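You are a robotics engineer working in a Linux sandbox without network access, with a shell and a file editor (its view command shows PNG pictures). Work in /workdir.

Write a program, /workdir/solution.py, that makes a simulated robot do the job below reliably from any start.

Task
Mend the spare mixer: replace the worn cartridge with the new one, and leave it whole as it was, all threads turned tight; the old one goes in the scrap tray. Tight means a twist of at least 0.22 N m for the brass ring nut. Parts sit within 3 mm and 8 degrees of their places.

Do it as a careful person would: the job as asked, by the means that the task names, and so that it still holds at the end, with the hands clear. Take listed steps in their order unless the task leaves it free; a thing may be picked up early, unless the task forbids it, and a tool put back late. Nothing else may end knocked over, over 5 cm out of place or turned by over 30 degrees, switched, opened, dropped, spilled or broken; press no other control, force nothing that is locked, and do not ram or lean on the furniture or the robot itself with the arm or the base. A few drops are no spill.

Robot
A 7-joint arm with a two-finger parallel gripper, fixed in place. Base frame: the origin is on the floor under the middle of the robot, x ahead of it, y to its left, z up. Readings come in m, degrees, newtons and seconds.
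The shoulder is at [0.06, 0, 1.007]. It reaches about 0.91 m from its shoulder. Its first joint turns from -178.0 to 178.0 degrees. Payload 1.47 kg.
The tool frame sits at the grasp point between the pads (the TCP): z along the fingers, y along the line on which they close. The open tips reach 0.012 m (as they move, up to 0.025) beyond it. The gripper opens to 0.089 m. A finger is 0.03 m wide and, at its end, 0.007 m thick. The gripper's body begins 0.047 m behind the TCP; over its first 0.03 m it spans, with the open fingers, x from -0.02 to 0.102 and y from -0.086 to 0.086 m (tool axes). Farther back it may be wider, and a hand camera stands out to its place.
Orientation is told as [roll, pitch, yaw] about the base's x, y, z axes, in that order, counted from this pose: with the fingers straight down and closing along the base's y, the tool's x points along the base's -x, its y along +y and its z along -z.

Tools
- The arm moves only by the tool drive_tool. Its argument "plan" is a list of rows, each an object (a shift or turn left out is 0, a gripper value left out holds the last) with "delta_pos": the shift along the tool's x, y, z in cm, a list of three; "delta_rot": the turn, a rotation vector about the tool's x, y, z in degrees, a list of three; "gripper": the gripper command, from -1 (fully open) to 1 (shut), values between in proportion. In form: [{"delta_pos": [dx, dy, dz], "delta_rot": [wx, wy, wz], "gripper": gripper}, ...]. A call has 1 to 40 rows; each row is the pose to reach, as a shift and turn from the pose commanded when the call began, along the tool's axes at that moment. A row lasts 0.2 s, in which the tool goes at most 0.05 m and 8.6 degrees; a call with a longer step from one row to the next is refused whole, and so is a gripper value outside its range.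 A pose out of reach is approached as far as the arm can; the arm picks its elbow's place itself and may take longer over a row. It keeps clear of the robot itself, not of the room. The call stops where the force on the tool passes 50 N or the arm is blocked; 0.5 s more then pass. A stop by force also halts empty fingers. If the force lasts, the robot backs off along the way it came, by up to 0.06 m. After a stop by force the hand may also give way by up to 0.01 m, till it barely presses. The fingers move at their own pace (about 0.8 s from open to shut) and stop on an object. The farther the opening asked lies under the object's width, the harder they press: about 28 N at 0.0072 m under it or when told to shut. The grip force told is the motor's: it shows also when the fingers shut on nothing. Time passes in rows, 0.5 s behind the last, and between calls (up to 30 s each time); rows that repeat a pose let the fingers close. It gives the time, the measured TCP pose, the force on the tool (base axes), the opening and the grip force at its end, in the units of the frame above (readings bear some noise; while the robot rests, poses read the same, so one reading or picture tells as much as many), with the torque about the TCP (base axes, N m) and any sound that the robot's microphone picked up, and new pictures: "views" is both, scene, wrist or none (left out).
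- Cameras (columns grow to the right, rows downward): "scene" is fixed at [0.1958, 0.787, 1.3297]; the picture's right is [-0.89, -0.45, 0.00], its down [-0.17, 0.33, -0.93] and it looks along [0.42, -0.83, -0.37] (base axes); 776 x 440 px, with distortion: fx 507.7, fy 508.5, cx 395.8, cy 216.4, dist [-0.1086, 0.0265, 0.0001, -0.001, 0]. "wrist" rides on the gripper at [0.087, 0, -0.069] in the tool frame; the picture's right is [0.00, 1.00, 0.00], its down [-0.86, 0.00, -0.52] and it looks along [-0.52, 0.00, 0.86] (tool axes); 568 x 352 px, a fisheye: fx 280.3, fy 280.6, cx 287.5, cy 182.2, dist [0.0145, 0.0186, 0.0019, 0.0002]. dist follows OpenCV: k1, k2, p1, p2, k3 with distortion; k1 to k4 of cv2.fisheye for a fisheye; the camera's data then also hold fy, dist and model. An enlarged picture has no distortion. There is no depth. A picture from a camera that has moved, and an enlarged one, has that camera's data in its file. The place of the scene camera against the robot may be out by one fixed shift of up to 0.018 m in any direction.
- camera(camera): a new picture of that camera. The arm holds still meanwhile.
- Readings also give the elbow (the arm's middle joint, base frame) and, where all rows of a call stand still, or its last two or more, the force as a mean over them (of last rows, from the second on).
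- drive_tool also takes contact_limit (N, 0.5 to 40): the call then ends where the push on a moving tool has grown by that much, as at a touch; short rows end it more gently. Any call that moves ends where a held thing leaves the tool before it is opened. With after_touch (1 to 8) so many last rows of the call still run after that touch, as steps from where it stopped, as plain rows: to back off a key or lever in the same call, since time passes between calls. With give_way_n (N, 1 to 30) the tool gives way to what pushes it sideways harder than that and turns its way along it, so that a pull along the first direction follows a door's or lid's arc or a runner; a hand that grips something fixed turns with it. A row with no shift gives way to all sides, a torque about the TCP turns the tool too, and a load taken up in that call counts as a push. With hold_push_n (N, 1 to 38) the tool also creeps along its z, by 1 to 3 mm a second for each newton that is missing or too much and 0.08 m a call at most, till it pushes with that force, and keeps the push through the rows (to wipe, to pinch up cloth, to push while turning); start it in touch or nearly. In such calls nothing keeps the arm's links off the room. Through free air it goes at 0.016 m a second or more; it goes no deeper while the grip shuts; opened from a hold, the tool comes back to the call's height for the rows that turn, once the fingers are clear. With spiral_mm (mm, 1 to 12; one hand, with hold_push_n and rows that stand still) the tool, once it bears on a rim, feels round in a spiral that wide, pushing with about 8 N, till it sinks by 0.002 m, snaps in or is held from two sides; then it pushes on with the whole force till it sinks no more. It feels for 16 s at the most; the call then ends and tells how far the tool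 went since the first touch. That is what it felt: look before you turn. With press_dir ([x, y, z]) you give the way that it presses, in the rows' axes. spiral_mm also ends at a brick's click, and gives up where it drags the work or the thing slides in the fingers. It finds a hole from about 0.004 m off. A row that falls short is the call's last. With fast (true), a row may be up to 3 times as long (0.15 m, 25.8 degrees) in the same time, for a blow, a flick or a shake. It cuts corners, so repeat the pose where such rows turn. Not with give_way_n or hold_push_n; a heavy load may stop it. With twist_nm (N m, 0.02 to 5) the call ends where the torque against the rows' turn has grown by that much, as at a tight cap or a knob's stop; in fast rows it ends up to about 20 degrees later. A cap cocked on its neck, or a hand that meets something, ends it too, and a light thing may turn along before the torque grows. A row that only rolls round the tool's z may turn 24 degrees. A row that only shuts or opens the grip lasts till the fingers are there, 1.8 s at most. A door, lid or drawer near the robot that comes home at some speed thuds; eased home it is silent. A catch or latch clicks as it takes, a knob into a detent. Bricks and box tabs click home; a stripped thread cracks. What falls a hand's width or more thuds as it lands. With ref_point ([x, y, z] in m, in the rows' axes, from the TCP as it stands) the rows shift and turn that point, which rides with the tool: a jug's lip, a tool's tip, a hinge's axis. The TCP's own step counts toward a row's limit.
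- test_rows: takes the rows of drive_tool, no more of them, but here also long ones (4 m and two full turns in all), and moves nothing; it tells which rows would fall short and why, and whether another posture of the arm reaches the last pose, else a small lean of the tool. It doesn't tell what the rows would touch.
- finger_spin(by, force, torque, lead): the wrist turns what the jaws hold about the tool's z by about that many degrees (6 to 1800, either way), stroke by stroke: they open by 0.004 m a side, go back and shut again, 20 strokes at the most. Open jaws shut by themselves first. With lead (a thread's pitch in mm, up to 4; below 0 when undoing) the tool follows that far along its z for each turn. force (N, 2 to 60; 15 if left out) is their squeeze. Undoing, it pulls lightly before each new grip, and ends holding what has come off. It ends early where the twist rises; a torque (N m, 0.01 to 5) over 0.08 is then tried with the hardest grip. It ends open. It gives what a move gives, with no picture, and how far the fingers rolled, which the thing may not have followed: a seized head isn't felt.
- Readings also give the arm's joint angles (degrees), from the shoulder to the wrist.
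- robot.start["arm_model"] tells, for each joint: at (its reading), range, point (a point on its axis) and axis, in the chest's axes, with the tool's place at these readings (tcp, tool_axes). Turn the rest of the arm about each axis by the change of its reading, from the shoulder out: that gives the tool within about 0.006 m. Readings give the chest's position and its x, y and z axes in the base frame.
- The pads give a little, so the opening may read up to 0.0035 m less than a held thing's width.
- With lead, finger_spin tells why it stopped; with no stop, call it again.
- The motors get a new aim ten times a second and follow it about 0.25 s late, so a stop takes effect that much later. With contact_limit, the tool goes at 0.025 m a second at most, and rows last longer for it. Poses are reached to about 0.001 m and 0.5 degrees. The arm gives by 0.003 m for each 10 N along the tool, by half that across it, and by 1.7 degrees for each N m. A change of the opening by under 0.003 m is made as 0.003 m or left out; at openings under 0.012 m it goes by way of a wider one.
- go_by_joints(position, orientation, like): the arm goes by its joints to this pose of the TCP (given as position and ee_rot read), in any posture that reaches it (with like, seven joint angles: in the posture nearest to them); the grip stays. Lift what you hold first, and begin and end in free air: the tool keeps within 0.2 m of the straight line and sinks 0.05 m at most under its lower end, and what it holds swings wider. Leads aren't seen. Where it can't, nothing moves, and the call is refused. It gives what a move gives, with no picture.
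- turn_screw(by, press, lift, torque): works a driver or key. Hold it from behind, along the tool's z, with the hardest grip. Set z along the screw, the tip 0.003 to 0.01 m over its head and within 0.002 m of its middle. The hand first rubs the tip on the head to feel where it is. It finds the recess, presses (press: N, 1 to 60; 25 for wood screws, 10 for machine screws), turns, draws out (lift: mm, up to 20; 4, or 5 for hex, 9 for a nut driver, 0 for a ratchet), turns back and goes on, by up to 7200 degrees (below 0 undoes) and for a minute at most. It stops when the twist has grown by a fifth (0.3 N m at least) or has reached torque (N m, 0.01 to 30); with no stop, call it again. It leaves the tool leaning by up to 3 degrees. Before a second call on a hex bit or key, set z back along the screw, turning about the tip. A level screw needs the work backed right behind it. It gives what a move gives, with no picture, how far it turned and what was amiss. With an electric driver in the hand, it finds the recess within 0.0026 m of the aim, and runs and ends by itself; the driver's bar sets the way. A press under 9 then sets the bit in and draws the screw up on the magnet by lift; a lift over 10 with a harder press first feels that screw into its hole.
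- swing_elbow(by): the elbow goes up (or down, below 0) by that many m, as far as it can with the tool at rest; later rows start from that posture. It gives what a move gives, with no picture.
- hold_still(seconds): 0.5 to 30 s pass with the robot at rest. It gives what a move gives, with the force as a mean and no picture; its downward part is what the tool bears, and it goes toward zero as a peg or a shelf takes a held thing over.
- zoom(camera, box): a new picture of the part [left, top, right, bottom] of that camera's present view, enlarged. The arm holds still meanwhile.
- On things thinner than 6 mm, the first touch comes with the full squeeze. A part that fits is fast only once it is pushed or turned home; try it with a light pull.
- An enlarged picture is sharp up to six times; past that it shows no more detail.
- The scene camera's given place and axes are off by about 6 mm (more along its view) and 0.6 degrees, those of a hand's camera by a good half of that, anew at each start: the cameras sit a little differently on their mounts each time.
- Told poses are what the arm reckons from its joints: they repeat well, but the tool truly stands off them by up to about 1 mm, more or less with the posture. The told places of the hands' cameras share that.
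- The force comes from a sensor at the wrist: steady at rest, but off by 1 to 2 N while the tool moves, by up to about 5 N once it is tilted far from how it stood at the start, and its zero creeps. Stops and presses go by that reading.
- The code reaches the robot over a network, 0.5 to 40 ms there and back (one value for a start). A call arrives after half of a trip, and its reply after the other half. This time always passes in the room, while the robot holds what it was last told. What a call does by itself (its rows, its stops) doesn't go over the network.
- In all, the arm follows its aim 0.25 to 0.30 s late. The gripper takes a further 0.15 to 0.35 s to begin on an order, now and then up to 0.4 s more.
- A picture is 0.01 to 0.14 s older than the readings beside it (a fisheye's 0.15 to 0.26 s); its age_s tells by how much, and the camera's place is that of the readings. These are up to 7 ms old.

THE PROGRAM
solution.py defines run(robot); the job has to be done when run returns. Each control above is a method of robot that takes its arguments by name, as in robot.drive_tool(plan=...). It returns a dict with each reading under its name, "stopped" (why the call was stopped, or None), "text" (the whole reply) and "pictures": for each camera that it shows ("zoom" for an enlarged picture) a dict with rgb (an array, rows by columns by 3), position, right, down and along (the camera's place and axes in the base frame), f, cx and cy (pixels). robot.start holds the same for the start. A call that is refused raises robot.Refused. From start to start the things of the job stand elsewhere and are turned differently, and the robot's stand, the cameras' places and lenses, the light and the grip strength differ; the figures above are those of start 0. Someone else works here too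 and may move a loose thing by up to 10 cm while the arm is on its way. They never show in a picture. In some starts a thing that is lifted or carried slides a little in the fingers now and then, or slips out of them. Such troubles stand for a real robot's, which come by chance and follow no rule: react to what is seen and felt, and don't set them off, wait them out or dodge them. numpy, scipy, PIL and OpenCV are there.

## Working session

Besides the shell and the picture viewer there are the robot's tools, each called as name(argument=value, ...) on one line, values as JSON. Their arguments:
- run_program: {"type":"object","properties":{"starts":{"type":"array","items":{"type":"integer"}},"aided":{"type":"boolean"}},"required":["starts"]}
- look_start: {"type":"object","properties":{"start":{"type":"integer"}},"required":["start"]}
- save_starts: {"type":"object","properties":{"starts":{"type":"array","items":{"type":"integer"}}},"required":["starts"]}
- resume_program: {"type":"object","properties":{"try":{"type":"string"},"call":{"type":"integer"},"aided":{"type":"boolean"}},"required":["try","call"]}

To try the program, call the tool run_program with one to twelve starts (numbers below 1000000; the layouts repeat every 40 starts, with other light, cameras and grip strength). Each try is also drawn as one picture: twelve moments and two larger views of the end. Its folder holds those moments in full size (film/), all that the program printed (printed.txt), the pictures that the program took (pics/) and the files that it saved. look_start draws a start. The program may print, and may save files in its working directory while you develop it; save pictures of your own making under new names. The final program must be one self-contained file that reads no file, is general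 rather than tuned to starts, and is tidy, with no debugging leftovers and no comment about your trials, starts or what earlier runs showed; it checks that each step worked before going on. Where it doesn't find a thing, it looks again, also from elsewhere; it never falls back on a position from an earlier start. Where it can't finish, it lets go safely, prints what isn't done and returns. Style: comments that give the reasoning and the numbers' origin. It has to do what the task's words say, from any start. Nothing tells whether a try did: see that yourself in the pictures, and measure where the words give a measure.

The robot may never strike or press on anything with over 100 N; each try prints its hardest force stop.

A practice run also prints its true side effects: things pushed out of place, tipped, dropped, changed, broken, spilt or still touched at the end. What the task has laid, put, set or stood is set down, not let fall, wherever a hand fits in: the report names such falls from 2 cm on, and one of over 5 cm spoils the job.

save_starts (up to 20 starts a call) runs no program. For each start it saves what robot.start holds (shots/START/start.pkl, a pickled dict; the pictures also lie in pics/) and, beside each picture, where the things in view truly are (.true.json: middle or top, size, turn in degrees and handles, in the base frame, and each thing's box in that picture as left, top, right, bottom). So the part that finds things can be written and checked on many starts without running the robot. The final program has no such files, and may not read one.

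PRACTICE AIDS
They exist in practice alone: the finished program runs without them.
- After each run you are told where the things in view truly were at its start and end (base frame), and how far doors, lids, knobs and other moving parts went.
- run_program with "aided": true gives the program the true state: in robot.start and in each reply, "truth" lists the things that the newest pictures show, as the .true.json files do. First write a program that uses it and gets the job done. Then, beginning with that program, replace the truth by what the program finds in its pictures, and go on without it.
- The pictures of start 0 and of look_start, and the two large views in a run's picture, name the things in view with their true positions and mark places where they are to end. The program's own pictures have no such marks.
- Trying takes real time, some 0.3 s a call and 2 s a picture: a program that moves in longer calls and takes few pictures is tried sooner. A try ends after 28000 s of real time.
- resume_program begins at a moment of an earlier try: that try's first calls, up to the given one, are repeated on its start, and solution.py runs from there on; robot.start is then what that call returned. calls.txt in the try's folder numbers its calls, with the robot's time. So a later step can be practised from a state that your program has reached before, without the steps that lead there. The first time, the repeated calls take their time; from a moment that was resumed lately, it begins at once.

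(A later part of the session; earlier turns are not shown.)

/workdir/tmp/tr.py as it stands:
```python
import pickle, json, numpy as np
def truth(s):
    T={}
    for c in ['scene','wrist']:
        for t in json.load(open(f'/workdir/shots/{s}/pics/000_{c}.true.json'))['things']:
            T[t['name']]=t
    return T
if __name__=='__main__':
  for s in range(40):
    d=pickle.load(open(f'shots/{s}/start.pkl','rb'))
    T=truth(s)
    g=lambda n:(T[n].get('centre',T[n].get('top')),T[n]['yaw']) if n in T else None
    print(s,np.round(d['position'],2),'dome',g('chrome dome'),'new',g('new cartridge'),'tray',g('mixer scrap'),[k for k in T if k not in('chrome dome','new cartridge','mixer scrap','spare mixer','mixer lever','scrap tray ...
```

```bash
cd /workdir && cat dev/34_scene.py dev/dbg.py dev/e5.py
```

```text
ANY_TURN = range(0, 360, 20)
GAP = 18 * MM  # The fingers open by this much more than what they are to pass.


def hand_boxes(width, opening, load=None):
    """The half of the hand with y >= 0, while its fingers go from `opening` to `width`: three boxes for the
    finger, which thickens upwards, two for the body with the camera, and one round the points of a load."""
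    inner, outer, tip = width / 2 / MM, opening / 2 / MM, finger_reach(width) / MM
    boxes = np.reshape([[-15, 15, inner, outer + 9, tip - 8, tip], [-15, 15, inner, outer + 16, tip - 25, tip - 8],
                        [-20, 20, inner, outer + 35, -47, tip - 25], [-22, 104, -88, 88, -80, -47],
                        [-50, 104, -88, 88, -300, -80]], (-1, 3, 2)) * MM
    if load is None:
        return boxes
    load = np.concatenate([load, load * [1, -1, 1]])
    return np.concatenate([boxes, [np.c_[load.min(0), load.max(0)]]])


def corners_of(boxes):
    half = np.concatenate([np.array(np.meshgrid(*box)).reshape(3, -1).T for box in boxes])
    return np.concatenate([half, half * [1, -1, 1]])


def clearance(hand, boxes, points):
    """The distance from the hand's boxes to the nearest of the points; below 0 where one is inside."""
    local = hand.into(points[np.linalg.norm(points[:, :2] - hand.p[:2], axis=1) < 0.35])
    local[:, 1] = abs(local[:, 1])
    beyond = np.maximum(boxes[:, None, :, 0] - local, local - boxes[:, None, :, 1])
    return (np.linalg.norm(np.maximum(beyond, 0), axis=-1) + np.minimum(beyond.max(-1), 0)).min(initial=0.1)


def up_in_part(tilt, towards):
    """The vertical in the frame of a tilted part."""
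    return unit(towards) * math.sin(math.radians(tilt)) + UP * math.cos(math.radians(tilt))


class Part:
    """A part of the mixer; lengths are given in mm over its foot.
    width, tips, turns: the usual grip from above: its width, where the finger tips end, and its turns.
    seat: the height of its foot on the mixer. Until it is that plus `play`, the part has not gone in.
    pinches: (x, z, width, whether along its axis, how far the tips go past it), for taking it as it lies."""

    def __init__(self, name, shape, top, width, tips, turns, seat, play, pinches):
        self.name, self.shape, self.turns, self.pinches = name, shape, turns, pinches
        self.top, self.width, self.tips, self.seat, self.play = (mm * MM for mm in (top, width, tips, seat, play))
        self.round = turns is ANY_TURN
        self.thing = [(shape, 0.0)]
        self.middle = (shape.bulk.min(0) + shape.bulk.max(0)) / 2
        self.pose = self.last_place = None
        self.home = False

    def grip(self, turn, pitch=0.0):
        """The hand in the part's frame. A pitched hand sits higher, as a corner of its tips dips."""
        axes = turned(UP * turn) @ turned([0, pitch, 0]) @ FINGERS_DOWN
        tips = UP * (self.tips + 15 * MM * abs(math.sin(math.radians(pitch))))
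        return Pose(tips - axes[:, 2] * finger_reach(self.width), axes)

    def resting(self, up):
        """Its pose with that direction up, its middle over the origin and its lowest point at height 0."""
        turn = turned(normed(np.cross(up, UP) + [1e-9, 0, 0]) * math.degrees(math.acos(np.clip(up[2], -1, 1))))
        return Pose(at_height(-turn @ self.middle, -(self.shape.bulk @ up).min()), turn)

    def holds(self, pose, floor):
        """All the ways to take it as it lies at `pose`, as (hand, width). The hand can lean about the line on
        which the fingers close, by 30 degrees towards its camera's side and 60 away from it."""
        axis = pose.R[:, 2]
        across = [pose.R[:, 1]] if self.shape is LEVER else [np.cross(axis, UP)]
        if self.shape is not LEVER and abs(axis[2]) > 0.98:
            across = [np.cross(axis, unit(turn)) for turn in range(0, 180, 20)]
        for x, z, width, along, depth in self.pinches:
            boxes = hand_boxes(width * MM, width * MM + GAP)
            corners = corners_of(boxes)
            for line in [side * normed(line) for line in ([axis] if along else across) for side in (1, -1)]:
                sideways = normed(np.cross(UP, line))
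                for pitch in range(-30, 61, 15) if abs(line[2]) < 0.6 else ():
                    axes = np.c_[sideways, line, np.cross(sideways, line)] @ turned([0, pitch, 0])
                    hand = Pose(pose.out([x * MM, 0, z * MM]) + axes[:, 2] * (depth * MM - finger_reach(width * MM)), axes)
                    lift = max(floor + 2.5 * MM - hand.out(corners)[:, 2].min(), 0)
                    hand = hand.shifted(UP * lift)
                    if lift < 6 * MM and clearance(hand, boxes[3:], pose.out(self.shape.bulk)) > 5 * MM:
                        yield hand, width * MM

    def best_rest(self, grip, width):
        """The most nearly upright pose in which that grip can set it down, and that pose's tilt. From a tilt
        of 40 degrees the flat lever settles upright by itself."""
        corners = grip.out(corners_of(hand_boxes(width, width + GAP)))
        for tilt in (0, 40, 90, 180) if self.shape is LEVER else (0, 90, 180):
            ups = np.array([up_in_part(tilt, towards) for towards in range(0, 360, 10)]).T
            foot = (self.shape.bulk @ ups).min(0)
            fine = ((corners @ ups).min(0) > foot + 2 * MM) & (self.top / 2 * ups[2] < foot + 35 * MM)
            if fine.any():
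                ease = -grip.R[:, 2] @ ups - 2 * abs(grip.R[:, 1] @ ups)
                return self.resting(ups[:, np.where(fine, ease, -9).argmax()]), tilt
        return None, 180


class Scene:
    """What is known of the things on the counter. A part is in the mixer's stack, or has a pose, or is
    in the hand, or is missing."""

    def __init__(self):
        self.lever = Part("lever", LEVER, 26, 42, 3.5, (0, 180), 154, 7,
                          [(0, 6, 42, False, 8), (0, 13, 42, False, 8), (45, 20, 14, False, 7),
                           (0, 13, 26, True, 8), (0, 13, 26, True, -5), (45, 20, 6, True, 7)])
        self.dome = Part("dome", DOME, 47, 54, 5, ANY_TURN, 105, 15,
                         [(0, z, 54, False, 9) for z in (8, 19, 30)] + [(0, 23, 47, True, 8)])
        self.nut = Part("ring nut", NUT, 30, 46, 5, ANY_TURN, 113, 8,
                        [(0, z, 46, False, 9) for z in (7, 15, 23)] + [(0, 15, 30, True, 8)])
        self.worn, self.new = (Part(name + " cartridge", CARTRIDGE, 64, 8.8, 45.5, (0, 90, 180, 270), 105, 14,
                                    [(0, z, 30, False, 8) for z in (12, 22, 31)] + [(0, 32, 64, True, 8)])
                               for name in ("worn", "new"))
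        self.parts = [self.lever, self.dome, self.nut, self.worn, self.new]
        self.stack = [self.worn, self.nut, self.dome, self.lever]
        self.level = self.mixer = self.tray = None
        self.bare = self.inland = None
        self.clutter = np.zeros((0, 3))
        self.retries = 0  # of the step at hand
        self.chance = np.random.default_rng(0)

    @property
    def whole(self):
        """The mixer with what sits on it; the dome hides the nut."""
        hidden_nut = self.nut if self.dome in self.stack else None
        return [(BODY, 0.0)] + [(part.shape, part.seat) for part in self.stack if part is not hidden_nut]

    @property
    def mixer_top(self):
        return max([125.5 * MM] + [part.seat + part.top for part in self.stack])

    def seat(self, part):
        return self.mixer @ Pose(UP * part.seat)

    def solids(self, but=()):
        """The known things as (shape, pose), but for those named."""
        things = [(part.shape, self.seat(part) if part in self.stack else part.pose)
                  for part in self.parts if part not in but]
        things += [(shape, pose) for shape, pose in ((BODY, self.mixer), (TRAY, self.tray)) if shape not in but]
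        return [(shape, pose) for shape, pose in things if pose is not None]

    def bulk(self, but=()):
        return np.concatenate([np.zeros((0, 3))] + [pose.out(shape.bulk) for shape, pose in self.solids(but)])

    def floor_under(self, point):
        """The point below it on the board, in the tray or on the counter."""
        on_board = BODY.solid(self.mixer.into(at_height(point, self.level + 0.01))[None])[0]
        return at_height(point, self.level + (0.028 if on_board else 0.004 if self.in_tray(point) else 0))

    def in_tray(self, point):
        return abs(self.tray.into(point)[:2]).max() < 0.035

    def room(self, hand, boxes, known):
        """The hand's distance from the known things and from the rest, whose outline is 10 mm less sure."""
        return min(clearance(hand, boxes, known), clearance(hand, boxes, self.clutter) - 0.01)

    def merit(self, hand, boxes, known):
        """How good a hand pose is: clear of the known things above all, then of the rest, with an easy wrist.
        On a retry chance has a say, so that a way that failed is not the only one to be tried."""
        strain = wrist_strain(hand)
        return (3 * min(clearance(hand, boxes, known), 0.02) + min(clearance(hand, boxes, self.clutter), 0.04)
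                - strain * 0.00004 - max(strain - 135, 0) * 0.002 + self.chance.random() * 0.005 * self.retries)

    def chart(self, views):
        """Maps the bare counter, how far each place is from the counter's edge, and what else stands there."""
        self.bare = bare_counter(views, self.level, self.mixer.out([0.025, 0, 0]))
        self.inland = inland(self.bare)
        self.bare &= self.inland > 0
        taken = cv2.morphologyEx(((self.inland > 0.01) & ~self.bare).astype(np.uint8), cv2.MORPH_OPEN, disc(9 * MM))
        cells = CELLS[::4, ::4][taken[::4, ::4] > 0]
        cells = cells[cKDTree(self.bulk()[:, :2]).query(cells)[0] > 0.04]
        # Their height is not known: they count as tall as a kettle.
        self.clutter = np.concatenate([np.c_[cells, np.full(len(cells), self.level + up)]
                                       for up in np.linspace(0.02, 0.235, 7)])

    def ways_to_shift(self, part, pose):
        """The ways to pick up a part that lies at `pose`, as (worth, grip, width, rest), the best first.
        Turning it towards upright counts most, as long as the hand has room for that."""
        known, ways = self.bulk([part]), []
        for hand, width in part.holds(pose, max(self.level, pose.out(part.shape.bulk)[:, 2].min())):
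            boxes, grip = hand_boxes(width, width + GAP), pose.inverse() @ hand
            before = hand.shifted(-hand.R[:, 2] * 0.05)
            path = [hand, before, hand.shifted(UP * 0.04), before.shifted(UP * 0.06)]
            if not (reaches(hand) and reaches(path[2]) and wrist_strain(hand) < 150):
                continue
            rest, tilt = part.best_rest(grip, width)
            if rest and min(clearance(step, boxes, known) for step in path) > 1.5 * MM:
                worth = min(self.merit(step, boxes, known) for step in path[:2]) - 0.0001 * (180 - hand.tilt)
                # Gripped far from its centre, a part swings round between the pads.
                worth -= 0.8 * np.linalg.norm(grip.out([0, 0, finger_reach(width) - 0.01]) - UP * part.top / 2)
                if min(self.room(step, boxes, known) for step in path) > 1.5 * MM:
                    worth += 0.001 * (180 - tilt)
                ways.append((worth, grip, width, rest))
        return sorted(ways, key=lambda way: -way[0])

    def parking(self, part, grip, width, rest):
        """A pose for the part on bare counter: near the mixer, far from the edge, with room for the hand
        now and, to look at it and fetch it, later. None if there is no such place."""
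        known, boxes = self.bulk([part]), hand_boxes(width, width + GAP)
        places = CELLS[::7, ::7].reshape(-1, 2)
        to_known, to_clutter = (cKDTree(np.r_[points[:, :2], [[9, 9]]]).query(places)[0] for points in (known, self.clutter))
        space = np.minimum(cv2.distanceTransform(self.bare.astype(np.uint8), cv2.DIST_L2, 5)[cell_of(places)] * CELL, to_known)
        far = np.linalg.norm(places - SHOULDER[:2], axis=-1)
        worth = (2 * np.minimum(self.inland[cell_of(places)], 0.14) + 2 * np.minimum(space, 0.085) + np.minimum(to_clutter, 0.13)
                 - 0.5 * np.linalg.norm(places - self.mixer.p[:2], axis=-1) - 2 * np.maximum(far - 0.6, 0))
        usable = (space > 0.045) & (far > 0.36) & (far < 0.66)
        options = []
        for index in np.flatnonzero(usable)[np.argsort(-worth[usable])]:
            for yaw in range(0, 360, 30):
                pose = upright(at_height(places[index], self.level), yaw) @ rest
                hand, own = pose @ grip, pose.out(part.shape.bulk)[:, :2]
                if reaches(hand.shifted(UP * 0.04)) and wrist_strain(hand) < 135 and self.bare[cell_of(own)].mean() > 0.9:
                    apart = min(cKDTree(own).query(known[::3, :2])[0].min(), 0.04)
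                    if apart > 0.015 and self.room(hand, boxes, known) > 0.018:
                        option = worth[index] + 2 * self.merit(hand, boxes, known) + 2 * apart
                        if 45 < pose.tilt < 135:  # It is to be taken again, for the second quarter turn.
                            option += 2 * max([way[0] for way in self.ways_to_shift(part, pose)], default=0)
                        options.append((option, pose))
            if len(options) > 40:
                break
        return max(options, key=lambda option: option[0], default=(0, None))[1]


import pickle
_n = [0]
_robot = [None]
def log(*a):
    with open('log.txt', 'a') as f: print(*a, file=f)
def ps(pose): return 'None' if pose is None else '%s yaw %.1f tilt %.1f' % (np.round(pose.p * 1000, 1).tolist(), pose.yaw, pose.tilt)
def keep(picture, hand, eye):
    _n[0] += 1
    d = {k: picture[k] for k in ('f', 'fy', 'cx', 'cy', 'dist', 'model') if k in picture}
    d.update(png=cv2.imencode('.png', np.asarray(picture['rgb']))[1], hand=(hand.p, hand.R), mount=(eye.mount.p, eye.mount.R), opening=eye.arm.opening, doubt=eye.doubt)
    pickle.dump(d, open('v%03d.pkl' % _n[0], 'wb'))
def show(views, thing, pose, name, others=()):
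    for k, view in enumerate(views):
        im = np.clip(view.rgb[:, :, ::-1], 0, 255).astype(np.uint8).copy()
        p, t = visible_edges(view, thing, pose, others)
        if len(p):
            for a in view.project(pose.out(p)): cv2.circle(im, tuple(np.round(a * 16).astype(int).tolist()), 12, (0, 255, 0), -1, cv2.LINE_AA, 4)
        cv2.imwrite('fit_%03d_%s%d.jpg' % (_n[0], name, k), im)
def showmap(scene, views, changed=None):
    im = np.zeros(CELLS.shape[:2] + (3,))
    for v in views[2::-1]:
        a, ok = plan(v, scene.level); im[ok] = np.exp(a[ok]) - 10
    im[scene.bare] *= [0.7, 1, 0.7]; im[scene.inland == 0] *= 0.6
    im[cell_of(scene.clutter)] = (255, 0, 255); im[cell_of(scene.bulk())] = (0, 255, 255)
    if changed is not None: im[changed] = (255, 0, 0)
    cv2.imwrite('map_%03d.jpg' % _n[0], cv2.resize(np.clip(im, 0, 255).astype(np.uint8)[::-1, ::-1, ::-1], None, fx=2, fy=2))
def say(arm, tag):
    r = arm.reading
    log('  ', tag, 't', r['clock'], np.round(np.array(r['position']) * 1000, 1).tolist(), 'F', r['force'], 'M', r['torque'], 'o', r['opening'], r.get('grasp_force'), (r['stopped'] or '')[:18], r.get('heard') or '', 'J', [round(a) for a in r['joint angles']])


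# practice only: opens the fingers at random moments of a carry, to exercise the recovery
def run(robot):
    job = Job(robot)
    rng = np.random.default_rng(int(abs(robot.start["position"][0] * 1e4 + robot.start["joint angles"][6] * 10) + robot.start["pictures"]["wrist"]["rgb"].sum()))
    plain, left = Arm.drive, [5]
    def drive(self, poses, opening=None, **options):
        if self.held_width and job.part not in job.scene.stack and left[0] and not options.get("hold_push_n") and rng.random() < 0.012 + 0.004 * len(poses):
            left[0] -= 1
            plain(self, poses[:rng.integers(len(poses)) + 1], opening, **options)
            width, self.held_width = self.held_width, None
            self.aim = self.pose
            plain(self, [self.aim], width + 0.007)
            self.aim = self.pose
            log("FAKE DROP", job.part.name, np.round((self.pose.p - UP * job.scene.level) / MM), "from axis", round(np.linalg.norm((self.pose.p - job.scene.mixer.p)[:2]) / MM))
            raise Dropped("dropped")
        return plain(self, poses, opening, **options)
    Arm.drive = drive
    stuck = job.work()
    print("not done, stuck at " + stuck if stuck else "done")
    job.look.stand_back(bearing(job.arm.pose.p))
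```

```bash
cd /workdir && cat dev/36_look.py
```

```text
CROSSING = 0.22  # The TCP's least height over the counter on its ways: the tips pass 15 mm over the mixer.
SEEN = 0.35  # Share of a thing's edges that must show; there are 0.5 to 0.8 where it is, under 0.2 elsewhere.
OPEN_HAND = hand_boxes(0, FULL_OPEN)


class Looker:
    """Takes the camera round and keeps the scene up to date."""

    def __init__(self, arm, scene):
        self.arm, self.scene, self.eye = arm, scene, Eye(arm)
        self.bearings = []
        self.load = None  # (part, its pose in the hand)

    def in_hand(self):
        """What the fingers hold, as something that hides other things."""
        return [(self.load[0].shape, self.arm.pose @ self.load[1])] if self.arm.held_width else []

    def travel(self, goal, opening=None):
        """Up, across and down, unless the goal is right here. It goes as high as the things on the way ask."""
        arm, scene = self.arm, self.scene
        arm.aim = start = arm.pose
        corners = []
        if np.linalg.norm((goal.p - start.p)[:2]) > 0.02 or np.linalg.norm(turn_of(goal.R @ start.R.T)) > 25:
            known = scene.bulk()
            boxes = hand_boxes(0, max(arm.opening, opening or 0),
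                               self.load[1].out(self.load[0].shape.bulk) if arm.held_width else None)
            for height in scene.level + CROSSING + np.arange(0, 0.14, 0.03):
                ends = [within_reach(Pose(at_height(end.p, max(end.p[2], height)), end.R)) for end in (start, goal)]
                if all(scene.room(hand, boxes, known) > 0.008 for hand in arm.line(*ends, 0.04)):
                    break
            corners = [end for end, own in zip(ends, (start, goal)) if end.p[2] > own.p[2] + 0.003]
            if height > scene.level + CROSSING + 0.001: log("  crossing", round(height - scene.level, 2))  #dbg
        arm.move(*corners, goal, opening=opening)

    def hover(self, point, wrist):
        """The open hand with its tips 28 mm over a point, or as much higher as it takes to be clear."""
        known = self.scene.bulk()
        for up in np.arange(0.04, 0.28, 0.03):
            hand = within_reach(hand_pose(point + UP * up, bearing(point) + 180 + wrist))
            if self.scene.room(hand, OPEN_HAND, known) > 0.012:
                break
        return hand

    def lookouts(self, point):
        """Hand poses over a point: the nearest and roomiest, then in turn those that show it most differently."""
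        known = self.scene.bulk()
        hands = {wrist: self.hover(point, wrist) for wrist in range(-120, 121, 30)}
        merits = {wrist: self.scene.merit(hand, OPEN_HAND, known) - 0.3 * hand.p[2] for wrist, hand in hands.items()}
        chosen = []
        for _ in range(4):
            chosen.append(max(merits, key=lambda w: merits[w] + 0.0003 * min([abs(w - c) for c in chosen], default=0)))
            del merits[chosen[-1]]
        return [hands[wrist] for wrist in chosen]

    def stand_back(self, towards):
        """Takes the hand high over the counter's front. Leaning out by 30 degrees, its camera looks straight down."""
        if self.scene.level and self.arm.pose.p[2] < self.scene.level + 0.29:
            self.arm.rise(self.scene.level + 0.3 - self.arm.pose.p[2])
        place = at_height(SHOULDER + unit(towards) * 0.44, 1.2)
        self.arm.swing(hand_pose(place, towards + 180, leaned_out(place, 30)))

    def overview(self, bearings):
        views = []
        for towards in bearings:
            self.stand_back(towards)
            views.append(self.eye.wide())
        return views

    def spot_mixer(self, views):
        """The board is the yellow-brown patch; the mixer stands 25 mm off its middle, towards either end."""
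        scene, options = self.scene, []
        for board in patches(views, scene.level + 0.028, (0, 3, -3), (0.168, 0.119)):
            for yaw in (board.yaw, board.yaw + 180):
                poses = [upright(at_height(board.p, scene.level) - 0.025 * unit(yaw), yaw + by) for by in (-5, 0, 5)]
                found = [best[0] for best in (search([view], scene.whole, poses, (18, 18, 0)) for view in views) if best]
                if found:
                    options.append((np.mean([score for score, _ in found]), poses[1]))
        score, pose = max(options, key=lambda option: option[0], default=(0, None))
        log("spot mixer", round(score, 2), ps(pose))  #dbg
        return pose if score > 0.22 else None

    def spot_cartridges(self, views):
        return [at_height(blue.p, self.scene.level)
                for blue in patches(views, self.scene.level + 0.025, (-0.7, 0, 0.7), (0.035, 0.035))]

    def spot_trays(self, views):
        return [red.shifted(-UP * 0.02) for red in patches(views, self.scene.level + 0.02, (0.9, -0.9, 0), (0.08, 0.08))]

    def survey(self):
        """Finds the counter, the mixer, the new cartridge and the tray, and maps the free room."""
        scene, views, self.bearings = self.scene, [], []
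        for bearings in ([32, 8, -18], [-42, -5, 20, 55]):
            views += self.overview(bearings)
            self.bearings += bearings
            scene.level = counter_height(views)
            scene.mixer = self.spot_mixer(views)
            if scene.mixer:
                break
        else:
            raise Trouble("the mixer is not to be seen")
        views += self.calibrate()
        scene.new.pose, scene.tray = Pose(self.spot_cartridges(views)[0]), self.spot_trays(views)[0]
        scene.chart(views)
        log("survey", ps(scene.new.pose), ps(scene.tray)); showmap(scene, views)  #dbg

    def round_mixer(self, height):
        """Takes the hand to four sides of the mixer's top in turn."""
        for wrist in (-120, -40, 40, 120):
            self.travel(self.hover(self.scene.mixer.out(UP * height), wrist), FULL_OPEN)
            yield self.eye.wide()

    def calibrate(self):
        """The camera sits some millimetres off its told place, which the cartridge's seat does not allow for.
        Seen from four sides, the mixer seems to go round with the hand by just that error. Only the error along
        the fingers does not show so: a touch on the lever gives it."""
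        scene, eye = self.scene, self.eye
        wide, close, seeming = [], [], []
        for view in self.round_mixer(scene.mixer_top):
            poses = [scene.mixer @ upright(np.zeros(3), by) for by in (-8, -4, 0, 4, 8)]
            pose, score = match([view], scene.whole, poses, (30, 30, 0), (5, 5, 8, 0, 0, 4))
            log("  seems", ps(pose), round(score, 2))  #dbg
            if score < SEEN / 2:
                raise Trouble("the mixer is not where it was seen")
            wide.append(view)
            seeming.append(pose)
            close.append(eye.close(pose.out(UP * 0.16), 0.05))
        terms = np.concatenate([np.hstack([np.eye(3), -view.hand.R[:, :2]]) for view in wide])
        solved = np.linalg.lstsq(terms, np.concatenate([pose.p for pose in seeming]), rcond=None)[0]
        eye.mount = eye.mount.shifted([*solved[3:], 0])
        pose = upright(solved[:3], heading(sum(pose.R[:, 0] for pose in seeming)))
        pose, score = fit(wide + close, scene.whole, pose, (3, 3, 5, 0, 0, 2), 2 * MM, mount_slack=(3, 3, 0, 0.5, 0.5, 0.5))
        log("calibrated", ps(pose), round(score, 2), ps(eye.told_mount.inverse() @ eye.mount))  #dbg
        if score < SEEN:
            eye.mount = eye.told_mount
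            raise Trouble("the views of the mixer do not agree")
        scene.mixer = pose
        error = self.touch(scene.lever, 12 * MM)
        eye.mount = eye.mount.shifted([0, 0, -error])
        scene.mixer, score = fit(wide + close, scene.whole, pose.shifted(UP * error), (1, 1, 0, 0, 0, 1), 0.5 * MM,
                                 mount_slack=(1, 1, 1, 0.3, 0.3, 0.3))
        scene.level, eye.doubt = scene.mixer.p[2], MM
        log("touched", round(error / MM, 1), ps(scene.mixer), round(score, 2), np.round((eye.mount.p - eye.told_mount.p) / MM, 2), np.round(turn_of(eye.mount.R @ eye.told_mount.R.T), 2))  #dbg
        show(close[:1], scene.whole, scene.mixer, "calib")  #dbg
        return wide

    def touching(self, part, opening):
        """The hand whose finger tips just touch the top of a part that sits on the mixer."""
        mixer = self.scene.mixer
        point = mixer.out(UP * (part.seat + part.top + finger_reach(opening)))
        return min((hand_pose(point, mixer.yaw + by) for by in (0, 180)), key=wrist_strain)

    def touch(self, part, opening, start=0.012):
        """Feels down onto a part on the mixer, and tells how far it stands over its seat."""
        arm, hand = self.arm, self.touching(part, opening)
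        self.travel(within_reach(hand.shifted(UP * (start + 0.004))), opening)
        arm.settle(within_reach(hand.shifted(UP * start)))
        if not arm.feel(-UP * (start + 0.012), step=0.002):
            raise Trouble("the fingers did not find the %s on the mixer" % part.name)
        return arm.pose.p[2] - hand.p[2]

    def see_mixer(self):
        """Fits the mixer anew from where the hand is. Tells whether it still stands there."""
        scene, eye = self.scene, self.eye
        views = [eye.close(scene.mixer.out(UP * (scene.mixer_top - 0.025)), 0.05), eye.wide(rested=True)]
        pose, score = fit(views, scene.whole, scene.mixer, (2, 2, 0, 0, 0, 2), others=self.in_hand())
        log("see mixer", ps(pose), round(score, 2)); show(views[:1], scene.whole, pose, "mixer", self.in_hand())  #dbg
        if score > SEEN:
            scene.mixer = pose
        return score > SEEN

    def find_mixer(self):
        """For a mixer that has been moved: looks from higher up, then from two sides."""
        scene = self.scene
        pose = self.spot_mixer(self.overview([bearing(scene.mixer.p) + by for by in (-18, 0, 18)]))
        if pose:
            scene.mixer, views = pose, []
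            for wrist in (-60, 60):
                self.travel(self.hover(pose.out(UP * 0.21), wrist))
                views.append(self.eye.wide())
            poses = [pose @ upright(np.zeros(3), by) for by in range(-9, 10, 3)]
            pose, score = match(views, scene.whole, poses, (25, 25, 0), (4, 4, 0, 0, 0, 3), others=self.in_hand())
            log("find mixer", ps(pose), round(score, 2))  #dbg
            if score > SEEN:
                scene.mixer = pose
                return
        raise Trouble("the mixer is not to be seen")

    def go_over_mixer(self, hand_at, opening=None):
        """Brings the hand to `hand_at()`, a pose over the mixer as it then stands."""
        self.travel(within_reach(hand_at()), opening)
        if not self.see_mixer():
            self.find_mixer()
            self.travel(within_reach(hand_at()), opening)
            if not self.see_mixer():
                raise Trouble("the mixer does not look as it should")

    def rib_side(self, views, pose):
        """The stem is square; only the rib tells which way a cartridge faces. Returns its pose, if that shows."""
        options = []
        for by in (0, 90, 180, 270):
            option, support = fit(views, [(CARTRIDGE, 0)], pose @ upright(np.zeros(3), by), (0, 0, 0, 0, 0, 4))[0], []
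            for view in views:
                points, tangents = visible_edges(view, [(CARTRIDGE, 0)], option)
                rib = points[:, 1] < -15.5 * MM
                if rib.any():
                    pixels, normals = image_edges(view, option.out(points[rib]), tangents[rib] @ option.R.T)
                    support += list(np.clip(view.support(pixels, normals, 0.3 * MM / view.pixel_size(pose.p)), -1, 1))
            options.append((sum(support) / (len(support) + 20), option))
        options.sort(key=lambda option: -option[0])
        log("  rib", [round(float(o[0]), 2) for o in options], ps(options[0][1]))  #dbg
        return options[0][1] if options[0][0] > max(0.35, options[1][0] + 0.2) else None

    def see_standing(self, part):
        """Looks whether the part still stands within 20 mm of its pose, from as many sides as it takes."""
        near, views, others = upright(at_height(part.pose.p, self.scene.level), part.pose.yaw), [], self.scene.solids([part])
        turns = (0,) if part.round else range(-12, 13, 6) if part.shape is LEVER else range(0, 90, 10)
        poses = [near @ upright(np.zeros(3), by) for by in turns]
        for hand in self.lookouts(near.out(UP * part.top)):
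            self.travel(hand, FULL_OPEN)
            views.append(self.eye.close(near.out(UP * part.top / 2), 0.05))
            pose, score = match(views, part.thing, poses, (20, 20, 0), (3, 3, 0, 0, 0, 0 if part.round else 5), others=others)
            log("see", part.name, ps(pose), round(score, 2)); pose and show(views[-1:], part.thing, pose, "part", others)  #dbg
            if score > SEEN:
                part.pose = self.rib_side(views, pose) if part is self.scene.new else pose
                if part.pose:
                    return
            elif len(views) > 1:
                break
        part.pose, part.last_place = None, near.p
        raise Trouble("the %s does not stand where it did" % part.name)

    def look_at(self, point):
        """Two enlarged pictures of what is round a point, taken from well over it."""
        views = []
        for hand in self.lookouts(point + UP * 0.07)[:2]:
            self.travel(hand, FULL_OPEN)
            views.append(self.eye.close(point + UP * 0.02, 0.075))
        return views

    def recognise(self, part, views, point, askew):
        """Tries the part in the ways it can lie flat at that point, or else askew on something there.
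        Returns the best pose that does not run through other things, and its share of edges."""
        if part.shape is LEVER:
            lies = [(0, 0), (180, 0), (90, 99), (90, -99)]  # On its side, the handle slopes by 9 degrees.
            if askew:
                lies += [(tilt, towards) for tilt in (20, 40, 60, 140, 160) for towards in (0, 180)]
                lies += [(tilt, towards) for tilt in (25, 90, 155) for towards in (-70, 70)]
        else:
            lies = [(tilt, 0) for tilt in ((0, 20, 40, 65, 90, 115, 140, 160, 180) if askew else (0, 90, 180))]
        best, others = (None, 0.0), self.scene.solids([part])
        for tilt, towards in lies:
            rest = part.resting(up_in_part(tilt, towards))
            if askew:
                rest = rest.shifted(UP * 0.015 - rest.out(UP * part.top / 2))
            yaws = (0,) if part.round and tilt % 180 == 0 else range(0, 360, 9 if part.shape is LEVER else 15)
            pose, score = match(views, part.thing, [upright(point, yaw) @ rest for yaw in yaws],
                                (20, 20, 20) if askew else (30, 30, 0), (4, 4, 4 if askew else 2, 8, 8, 8))
            if score > best[1]:
                own = pose.out(0.8 * part.shape.bulk + 0.2 * UP * part.top / 2)  # shrunk, as it may touch them
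                inside = sum(shape.solid(place.into(own)).mean() for shape, place in others)
                twin = any(shape is part.shape and np.linalg.norm(place.p - pose.p) < 0.015 for shape, place in others)
                if inside < 0.1 and not twin and own[:, 2].min() > self.scene.level - 0.001:
                    best = pose, score
        log("recognise", part.name, np.round(point / MM), askew, ps(best[0]), round(best[1], 2)); best[0] and show(views, part.thing, best[0], "lost")  #dbg
        return best

    def hiding_places(self, part):
        """Where a missing part may be, as (point, whether it would lie askew): where it was last, where the
        counter is no longer bare, on the mixer's board and in the tray."""
        scene = self.scene
        if np.linalg.norm((part.last_place - scene.mixer.p)[:2]) < 0.06:
            yield scene.mixer.out(UP * (scene.mixer_top - 0.015)), True
        yield scene.floor_under(part.last_place), False
        views = self.overview(self.bearings)
        views += self.round_mixer(scene.mixer_top + 0.04)
        now = bare_counter(views, scene.level, scene.mixer.out([0.025, 0, 0]))
        changed = scene.bare & ~now & (scene.inland > 0.005)
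        changed[changed] = cKDTree(scene.bulk()[:, :2]).query(CELLS[changed])[0] > 0.012
        far = np.linalg.norm(CELLS - part.last_place[:2], axis=-1)
        weight = blur(cv2.morphologyEx(changed.astype(np.uint8), cv2.MORPH_OPEN, disc(6 * MM)), 15 * MM)
        places = [at_height(CELLS[cell], scene.level) for cell in peaks((weight > 0.15) * weight / (far + 0.3), 0.06, 5)]
        log("changed", [np.round(p / MM)[:2].tolist() for p in places]); showmap(scene, views, changed)  #dbg
        if part is scene.new:
            places += self.spot_cartridges(views)
        places += [scene.mixer.out([x, y, 0.028]) for x in (-0.035, 0.025, 0.085) for y in (-0.035, 0.035)]
        for place in places + [scene.tray.out(UP * 0.004)]:
            if np.linalg.norm(place - SHOULDER) < 0.87:
                yield place, False

    def find_missing(self, part):
        """Goes through the hiding places; what lies flat nowhere may lie askew. A find must stand a second look."""
        def finds():
            looked = []
            for point, askew in self.hiding_places(part):
                views = self.look_at(point)
                yield self.recognise(part, views, point, askew)
                looked += [] if askew else [(views, point)]
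            for views, point in looked:
                yield self.recognise(part, views, point, True)

        for pose, score in finds():
            if score > SEEN:
                views = self.look_at(pose.out(part.middle) - UP * 0.02)
                starts = [pose.swung(pose.out(UP * part.top / 2), by) for by in 8 * np.r_[[[0, 0, 0]], np.eye(3), -np.eye(3)]]
                pose, score = max((fit(views, part.thing, start, (3, 3, 3, 5, 5, 5), others=self.scene.solids([part]))
                                   for start in starts), key=lambda found: found[1])
                log("second look", ps(pose), round(score, 2)); show(views, part.thing, pose, "second")  #dbg
                if score > SEEN + 0.05:
                    part.pose = pose
                    return
        raise Trouble("the %s is not to be seen" % part.name)

    def see_tray(self, near):
        """Looks for the tray near a pose. Returns its pose, or None."""
        self.travel(self.lookouts(near.out(UP * 0.09))[0])
        views, thing = [self.eye.close(near.p, 0.08)], [(TRAY, 0.0)]
        poses = [near @ upright(np.zeros(3), by) for by in range(0, 90, 6)]
        for score, pose in search(views, thing, poses, (25, 25, 0), others=self.in_hand())[:1]:
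            log("see tray", ps(pose), round(score, 2)); show(views, thing, pose, "tray")  #dbg
            if score > 0.45:
                return fit(views, thing, pose, (5, 5, 0, 0, 0, 5), others=self.in_hand())[0]
        return None

    def find_tray(self):
        scene = self.scene
        pose = self.see_tray(scene.tray)
        if not pose:
            for near in self.spot_trays(self.overview([bearing(scene.tray.p) + by for by in (-15, 15)])):
                pose = pose or self.see_tray(near)
        if not pose:
            raise Trouble("the scrap tray is not to be seen")
        scene.tray = pose

    def see_held(self):
        """Finds the part's pose in the hand anew. It may have slid and turned between the pads, but not across them."""
        part, held = self.load
        view = self.eye.close((self.arm.pose @ held).out(UP * part.top / 2), 0.045)
        hand, pose = view.hand, view.hand @ held
        poses = [pose.swung(hand.out([0, 0, 0.01]), hand.R[:, 1] * by) for by in range(-20, 21, 4)]
        pose, score = match([view], part.thing, poses, (14, 0, 14), (4, 0.5, 4, 0, 5, 0), hand.R, tries=3)
        if score < SEEN:
            raise Trouble("the %s does not show in the fingers" % part.name)
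        log("see held", part.name, np.round(((hand.inverse() @ pose).p - held.p) / MM, 1), np.round(turn_of((hand.inverse() @ pose).R @ held.R.T), 1), round(score, 2)); show([view], part.thing, pose, "held")  #dbg
        self.load = part, hand.inverse() @ pose
```

```bash
cd /workdir && cat dev/40_job.py; cat tmp/lib.py tmp/ev.sh
```

```text
PITCH = 1.5 * MM  # of the ring nut's thread
STROKE = 250  # degrees; the last joint stays 50 degrees off both its ends
STANDING = Pose(np.zeros(3))


class Job:
    """Does one step at a time, always that which the state of the scene calls for."""

    def __init__(self, robot):
        self.arm, self.scene = Arm(robot), Scene()
        self.look = Looker(self.arm, self.scene)
        self.rest = STANDING  # how the held part is to be set down
        self.scrapped = self.checked = False

    @property
    def part(self):
        return self.look.load[0]

    @property
    def grip(self):
        return self.look.load[1].inverse()

    def choose_grip(self, part, pose, goal=None):
        """The grip from above that suits the part at `pose`, and at `goal` where that fixes its turn."""
        scene, boxes, options = self.scene, hand_boxes(part.width, part.width + GAP), []
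        on_mixer = part in scene.stack
        known = scene.bulk([BODY] + scene.stack if on_mixer else [part])
        for turn in part.turns:
            for pitch in (0, 8, -8, 16, -16, 24, -24):
                grip = part.grip(turn, pitch)
                hands = [pose @ grip] + ([goal @ grip] if goal else [])
                if all(reaches(hand.shifted(UP * 0.03)) for hand in hands):
                    if on_mixer or scene.room(hands[0], boxes, known) > 0.004 and max(map(wrist_strain, hands)) < 160:
                        merit = scene.merit(hands[0], boxes, known) + sum(scene.merit(h, boxes, known[:0]) for h in hands[1:])
                        options.append((merit - 0.002 * abs(pitch), grip))
                    break
        return max(options, key=lambda option: option[0], default=(0, None))[1]

    def close_on(self, part, pose, grip, width, exact=False):
        """Brings the fingers round the part, along their length, and shuts them."""
        arm, hand = self.arm, pose @ grip
        back = -hand.R[:, 2]
        way = finger_reach(width) - grip.into(part.shape.bulk)[:, 2].min()
        self.look.travel(within_reach(hand.shifted(back * (way + 0.01))), width + GAP)
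        arm.move(hand.shifted(back * (way + 0.002)))
        if arm.feel(-back * (way - 0.002), limit=5, step=0.005):
            raise Trouble("the fingers met something on their way round the " + part.name)
        if exact:
            arm.settle(hand)
        else:
            arm.move(hand, step=0.002)
        arm.shut_on(width)
        say(arm, "grip " + part.name)  #dbg
        held = arm.pose.inverse() @ pose
        held.p[1] = grip.inverse().p[1]  # the fingers centre it
        self.look.load, self.rest = (part, held), STANDING

    def lift(self):
        """Draws the gripped part straight up; a push fit lets go within 6 mm."""
        arm, scene, part = self.arm, self.scene, self.part
        part.pose, part.home = None, False
        scene.stack = [other for other in scene.stack if other is not part]
        for _ in range(2):
            arm.rise(0.006, step=0.002)
        say(arm, "lifted")  #dbg
        if arm.reading["force"][2] < -10:
            arm.rise(-0.012)
            self.let_go()
            raise Trouble("the %s does not come away" % part.name)
        arm.rise(0.018, step=0.01)

    def let_go(self):
        """Opens the fingers and draws them back along their length, until they are clear of the part."""
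        arm, part = self.arm, self.part
        part.last_place = (arm.pose @ self.look.load[1]).out(part.middle)
        way = finger_reach(arm.held_width) - self.look.load[1].out(part.shape.bulk)[:, 2].min() + 0.015
        arm.open(arm.held_width + GAP)
        arm.move(within_reach(arm.aim.shifted(-arm.aim.R[:, 2] * way)), step=0.015)

    def set_down(self, pose):
        """Lowers the held part until it bears, at about `pose`, and lets go. It may have slid 15 mm in the fingers."""
        arm, part, hand = self.arm, self.part, pose @ self.grip
        self.look.travel(within_reach(hand.shifted(UP * 0.04)))
        arm.move(hand.shifted(UP * 0.035))
        if not arm.feel(-UP * 0.045):
            raise Trouble("nothing bears the " + part.name)
        say(arm, "set down %s, off by %.1f" % (part.name, (arm.pose.p - hand.p)[2] / MM))  #dbg
        self.let_go()
        part.pose = pose if pose.tilt < 5 else None

    def park(self):
        pose = self.scene.parking(self.part, self.grip, self.arm.held_width, self.rest)
        if not pose:
            raise Trouble("there is no free place for the " + self.part.name)
        self.set_down(pose)

    def shift(self, part):
        """Takes a part that lies, leans or stands badly to a free place, and turns it as far towards upright as
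        the hand can: a quarter turn at most, so that one on its head needs two goes."""
        scene, pose = self.scene, part.pose
        for merit, grip, width, rest in scene.ways_to_shift(part, pose)[:12]:
            place = scene.parking(part, grip, width, rest)
            if place:
                log("shift", part.name, np.round(grip.out([0, 0, finger_reach(width) - 0.01]) / MM), round(merit, 3), "w", width, "hand", ps(pose @ grip), "to tilt", round(rest.tilt), "hand tilt", round((rest @ grip).tilt))  #dbg
                try:
                    self.close_on(part, pose, grip, width)
                finally:
                    part.pose, part.last_place = None, pose.out(part.middle)
                self.rest = rest
                self.lift()
                return self.set_down(place)
        if part is scene.worn and scene.in_tray(pose.out(part.middle)):
            self.scrapped = True
        else:
            part.pose, part.last_place = None, pose.out(part.middle)
            raise Trouble("the fingers cannot get at the " + part.name)

    def fetch(self, part):
        """Picks up a part that stands on the counter. Tells whether it did; else it has made room for that."""
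        self.look.see_standing(part)
        grip = self.choose_grip(part, part.pose, None if part is self.scene.worn else self.scene.seat(part))
        if grip:
            self.close_on(part, part.pose, grip, part.width)
            self.lift()
        else:
            self.shift(part)
        return bool(grip)

    def take_off(self, part):
        scene = self.scene
        if part is scene.nut:
            self.unscrew()
        else:
            grip = self.choose_grip(part, scene.seat(part))
            if not grip:
                raise Trouble("the mixer is out of reach")
            up = UP * (scene.mixer_top + 0.04 - part.seat - grip.p[2])
            self.look.go_over_mixer(lambda: (scene.seat(part) @ grip).shifted(up), FULL_OPEN)
            self.close_on(part, scene.seat(part), grip, part.width, exact=True)
        self.lift()
        if part is scene.worn:
            self.into_tray()
        else:
            self.park()

    def into_tray(self):
        scene = self.scene
        self.look.find_tray()
        known, boxes = scene.bulk([TRAY]), hand_boxes(scene.worn.width, scene.worn.width + GAP)
        poses = [upright(scene.tray.out(UP * 0.004), turn) for turn in ANY_TURN]
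        self.set_down(max(poses, key=lambda pose: reaches(pose @ self.grip) + scene.merit(pose @ self.grip, boxes, known)))
        self.scrapped = True

    def scrap(self):
        if self.fetch(self.scene.worn):
            self.into_tray()

    def hand_for_seat(self, height):
        """The hand that holds its part upright, `height` over the counter on the mixer's axis."""
        return self.scene.mixer @ Pose(UP * height) @ self.grip

    def over_seat(self):
        return (self.arm.pose @ self.look.load[1]).p[2] - self.scene.level - self.part.seat

    def put_on(self, part):
        """Lowers the part onto the mixer. One that lands on a rim is lifted, measured and aimed anew; only
        after that does the hand feel round for the way in, since this can drag the loose mixer along."""
        arm, scene, look = self.arm, self.scene, self.look
        if not self.fetch(part):
            return
        entry = scene.mixer_top
        for feeling in ({}, {}, {"spiral_mm": 2}, {"spiral_mm": 3}):
            look.go_over_mixer(lambda: self.hand_for_seat(entry + 0.022))
            look.see_held()
            arm.settle(self.hand_for_seat(entry + 0.004))
            arm.feel(-UP * (entry + 0.008 - part.seat), step=0.003)
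            say(arm, "lowered to %.1f" % (self.over_seat() / MM))  #dbg
            if self.over_seat() > part.play:
                arm.push(6, rows=10, **feeling)
                say(arm, "pushed to %.1f" % (self.over_seat() / MM))  #dbg
            if self.over_seat() < part.play:
                self.let_go()
                scene.stack.append(part)
                return
            arm.rise(entry + 0.022 - part.seat - self.over_seat(), step=0.01)
        raise Trouble("the %s does not go into its place" % part.name)

    def nut_grip(self, wrist):
        seat = self.scene.seat(self.scene.nut)
        point = seat.out(self.scene.nut.grip(0).p)
        return seat.inverse() @ hand_pose(point, bearing(point) + 180 + wrist)

    def grip_nut(self, wrist, raised):
        scene, nut = self.scene, self.scene.nut
        up = UP * (scene.mixer_top + 0.01 - nut.seat)
        self.look.go_over_mixer(lambda: (scene.seat(nut) @ self.nut_grip(wrist)).shifted(up), nut.width + GAP)
        self.close_on(nut, scene.seat(nut).shifted(UP * raised), self.nut_grip(wrist), nut.width, exact=True)

    def regrip_nut(self, by):
        self.arm.open(self.scene.nut.width + GAP)
        self.arm.roll(by)
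        self.arm.shut_on(self.scene.nut.width)

    def unscrew(self):
        """The thread is a good three turns long; from then on a light pull tells whether the nut is free."""
        arm = self.arm
        self.grip_nut(-STROKE / 2, 0)
        for count in range(1, 10):
            done, _ = arm.roll(STROKE, PITCH)
            say(arm, "stroke %.0f" % done)  #dbg
            if count * STROKE > 1200:
                start = arm.aim
                if not arm.feel(UP * 0.008, limit=6, step=0.002):
                    return
                arm.move(start)
            self.regrip_nut(-done)
        raise Trouble("the ring nut does not come free")

    def tighten(self):
        """Runs the nut down until the twist rises, then turns on in small steps. A single twist reading is
        off by up to 0.15 N m, so the mean of four counts; 0.4 N m is well over the 0.22 asked, and under
        the 0.5 at which the mixer would turn on the counter."""
        arm, rises = self.arm, 0
        self.grip_nut(STROKE / 2, 4.8 * MM)
        for _ in range(10):
            done, stopped = arm.roll(-STROKE, PITCH, step=12, twist_nm=0.15)
            say(arm, "stroke %.0f" % done)  #dbg
            self.regrip_nut(-done)
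            if stopped:
                twists = []
                while len(twists) < 3 or len(twists) < 14 and np.mean(twists[-3:]) < 0.39:
                    arm.roll(-3, step=1)
                    twists.append(arm.reading["torque"][2])
                log("twists", twists)  #dbg
                if np.mean(twists[-4:]) > 0.3:
                    return self.let_go()
                rises += 1
                if rises == 3:
                    break
                self.regrip_nut(3 * len(twists))
        raise Trouble("the ring nut does not get tight")

    def drive_home(self, part):
        """Tightens the nut, or presses any other part down with the finger tips, and measures how it sits then.
        Dome and lever snap on at 15 to 22 N. A part that stays high is taken off for a new try."""
        arm, scene = self.arm, self.scene
        opening = {scene.new: 0.0, scene.nut: 0.03, scene.dome: 0.026, scene.lever: 0.012}[part]
        if part is scene.nut:
            self.tighten()
        else:
            self.look.go_over_mixer(lambda: self.look.touching(part, opening).shifted(UP * 0.025), FULL_OPEN)
        high = self.look.touch(part, opening)
        for force in () if part is scene.nut else (8, 15) if part is scene.new else (26, 36):
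            if high > 0.6 * MM or force == 26:
                arm.push(force)
                say(arm, "press from %.1f" % (high / MM))  #dbg
                high = self.look.touch(part, opening, start=0.004)
        log("home", part.name, round(high / MM, 1))  #dbg
        arm.rise(0.02)
        part.home = abs(high) < 2 * MM
        if not part.home:
            self.take_off(part)
            raise Trouble("the %s does not sit right" % part.name)

    def check(self):
        """A last look: the mixer is whole, and the worn cartridge is in the tray."""
        scene, look = self.scene, self.look
        look.go_over_mixer(lambda: look.hover(scene.mixer.out(UP * scene.mixer_top), 0), FULL_OPEN)
        look.find_tray()
        scene.worn.pose, scene.worn.last_place = None, scene.tray.p
        self.scrapped = False
        look.find_missing(scene.worn)
        self.scrapped = self.checked = scene.in_tray(scene.worn.pose.out(scene.worn.middle))

    def next_step(self):
        """What is to be done next, in words, and the call that does it; None when all is done."""
        scene = self.scene
        if scene.bare is None:
            return "finding the things", self.look.survey
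        if self.arm.held_width:
            return "setting down the " + self.part.name, self.park
        for part in scene.parts:
            if part not in scene.stack and not (part is scene.worn and self.scrapped):
                if not part.pose:
                    return "finding the " + part.name, lambda: self.look.find_missing(part)
                if part.pose.tilt > 4 or part.pose.p[2] > scene.level + 0.006 or scene.in_tray(part.pose.p):
                    return "standing up the " + part.name, lambda: self.shift(part)
        top = scene.stack[-1] if scene.stack else None
        if scene.worn in scene.stack:
            return "taking off the " + top.name, lambda: self.take_off(top)
        if not self.scrapped:
            return "scrapping the worn cartridge", self.scrap
        if top and not top.home:
            return "fastening the " + top.name, lambda: self.drive_home(top)
        for part in (scene.new, scene.nut, scene.dome, scene.lever):
            if part not in scene.stack:
                return "putting on the " + part.name, lambda: self.put_on(part)
        return None if self.checked else ("checking the work", self.check)

    def get_clear(self, trouble):
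        """After a failed step: lets go of what still sits on the mixer, and backs out with empty fingers."""
        arm = self.arm
        arm.aim = arm.pose
        if isinstance(trouble, Dropped):
            self.part.last_place = arm.pose.p
        if arm.held_width and self.part in self.scene.stack:
            self.let_go()
        elif not arm.held_width:
            arm.open(min(FULL_OPEN, max(arm.opening, self.part.width if self.look.load else 0) + GAP))
            arm.move(within_reach(arm.aim.shifted(-arm.aim.R[:, 2] * 0.04)), step=0.015)

    def work(self):
        """Returns None when the job is done, else the step that it got stuck at."""
        tried = []
        for _ in range(70):
            step = self.next_step()
            self.scene.retries = tried.count(step and step[0])
            if not step or self.scene.retries > 7:
                break
            tried.append(step[0])
            try:
                log("STEP", step[0], self.arm.reading["clock"])  #dbg
                if self.arm.wound_up and not self.arm.held_width:
                    log("wound up", self.arm.reading["joint angles"])  #dbg
                    self.look.stand_back(bearing(self.arm.pose.p))
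                step[1]()
            except (Trouble, self.arm.robot.Refused) as trouble:
                say(self.arm, "TROUBLE %s" % trouble)  #dbg
                print("%s: %s" % (step[0], trouble))
                try:
                    self.get_clear(trouble)
                except Trouble:
                    self.arm.aim = self.arm.pose
        return step and step[0]


def run(robot):
    job = Job(robot)
    stuck = job.work()
    print("not done, stuck at " + stuck if stuck else "done")
    job.look.stand_back(bearing(job.arm.pose.p))
import sys,glob,pickle,os; sys.path.insert(0,'/workdir'); sys.path.insert(0,'/workdir/tmp')
import solution as S
from solution import *
from tr import truth
import types
S.log=lambda *a: print(*a)
np.set_printoptions(precision=2,suppress=True,linewidth=200)
def view(run,n,eye=None):
    d=pickle.load(open(glob.glob('/workdir/runs/%s'%run)[0]+'/v%03d.pkl'%n,'rb')); d['rgb']=cv2.imdecode(d['png'],1)
    eye=eye or types.SimpleNamespace(mount=Pose(*d['mount']),doubt=d['doubt'])
    return View(d,Pose(*d['hand']),d['opening'],eye)
def logline(run,key):
    return [l for l in open(glob.glob('/workdir/runs/%s'%run)[0]+'/log.txt') if key in l]
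import re
def pose_in(line,k=0):
    m=re.findall(r'\[([-\d.]+), ([-\d.]+), ([-\d.]+)\] yaw ([-\d.]+)',line)[k]
    return upright(np.array(m[:3],float)/1000,float(m[3]))
def scene_of(run):
    sc=Scene(); sc.mixer=pose_in(logline(run,'touched')[0]); sc.level=sc.mixer.p[2]
    l=logline(run,'survey')[0]; sc.new.pose=pose_in(l,0); sc.tray=pose_in(l,1)
    vs=[view(run,n) for n in (1,2,3,4,6,8,10)]; sc.chart(vs); return sc,vs
def draw(view,thing,pose,others=()):
    im=np.clip(view.rgb[:,:,::-1],0,255).astype(np.uint8).copy()
    p,t=visible_edges(view,thing,pose,others)
    for a in view.project(pose.out(p)): cv2.circle(im,tuple(np.round(a*16).astype(int).tolist()),12,(0,255,0),-1,cv2.LINE_AA,4)
    return im
def mont(ims,cols,w=None,f='/workdir/tmp/g.jpg'):
    w=w or ims[0].shape[1]; h=int(ims[0].shape[0]*w/ims[0].shape[1]); ims=[cv2.resize(i,(w,h),interpolation=cv2.INTER_AREA) for i in ims]
    while len(ims)%cols: ims.append(ims[0]*0)
    cv2.imwrite(f,np.vstack([np.hstack(ims[i:i+cols]) for i in range(0,len(ims),cols)]),[1,90])
def mapim(sc,vs):
    os.chdir('/workdir/tmp'); showmap(sc,vs); return cv2.imread('map_000.jpg')
#!/bin/bash
# ev.sh RUNDIR : compact events
grep -v "^    match\|settle\|crossing\|^[a-z_ ]*: \|seems\|stroke\|lifted\|see mixer\|^chest\|^joints" /workdir/runs/$1/log.txt | sed -E 's/ F \[.*\] o / o /; s/ t [0-9.]+ / /; s/stopped in row [0-9]+: *//' | cut -c1-170
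```

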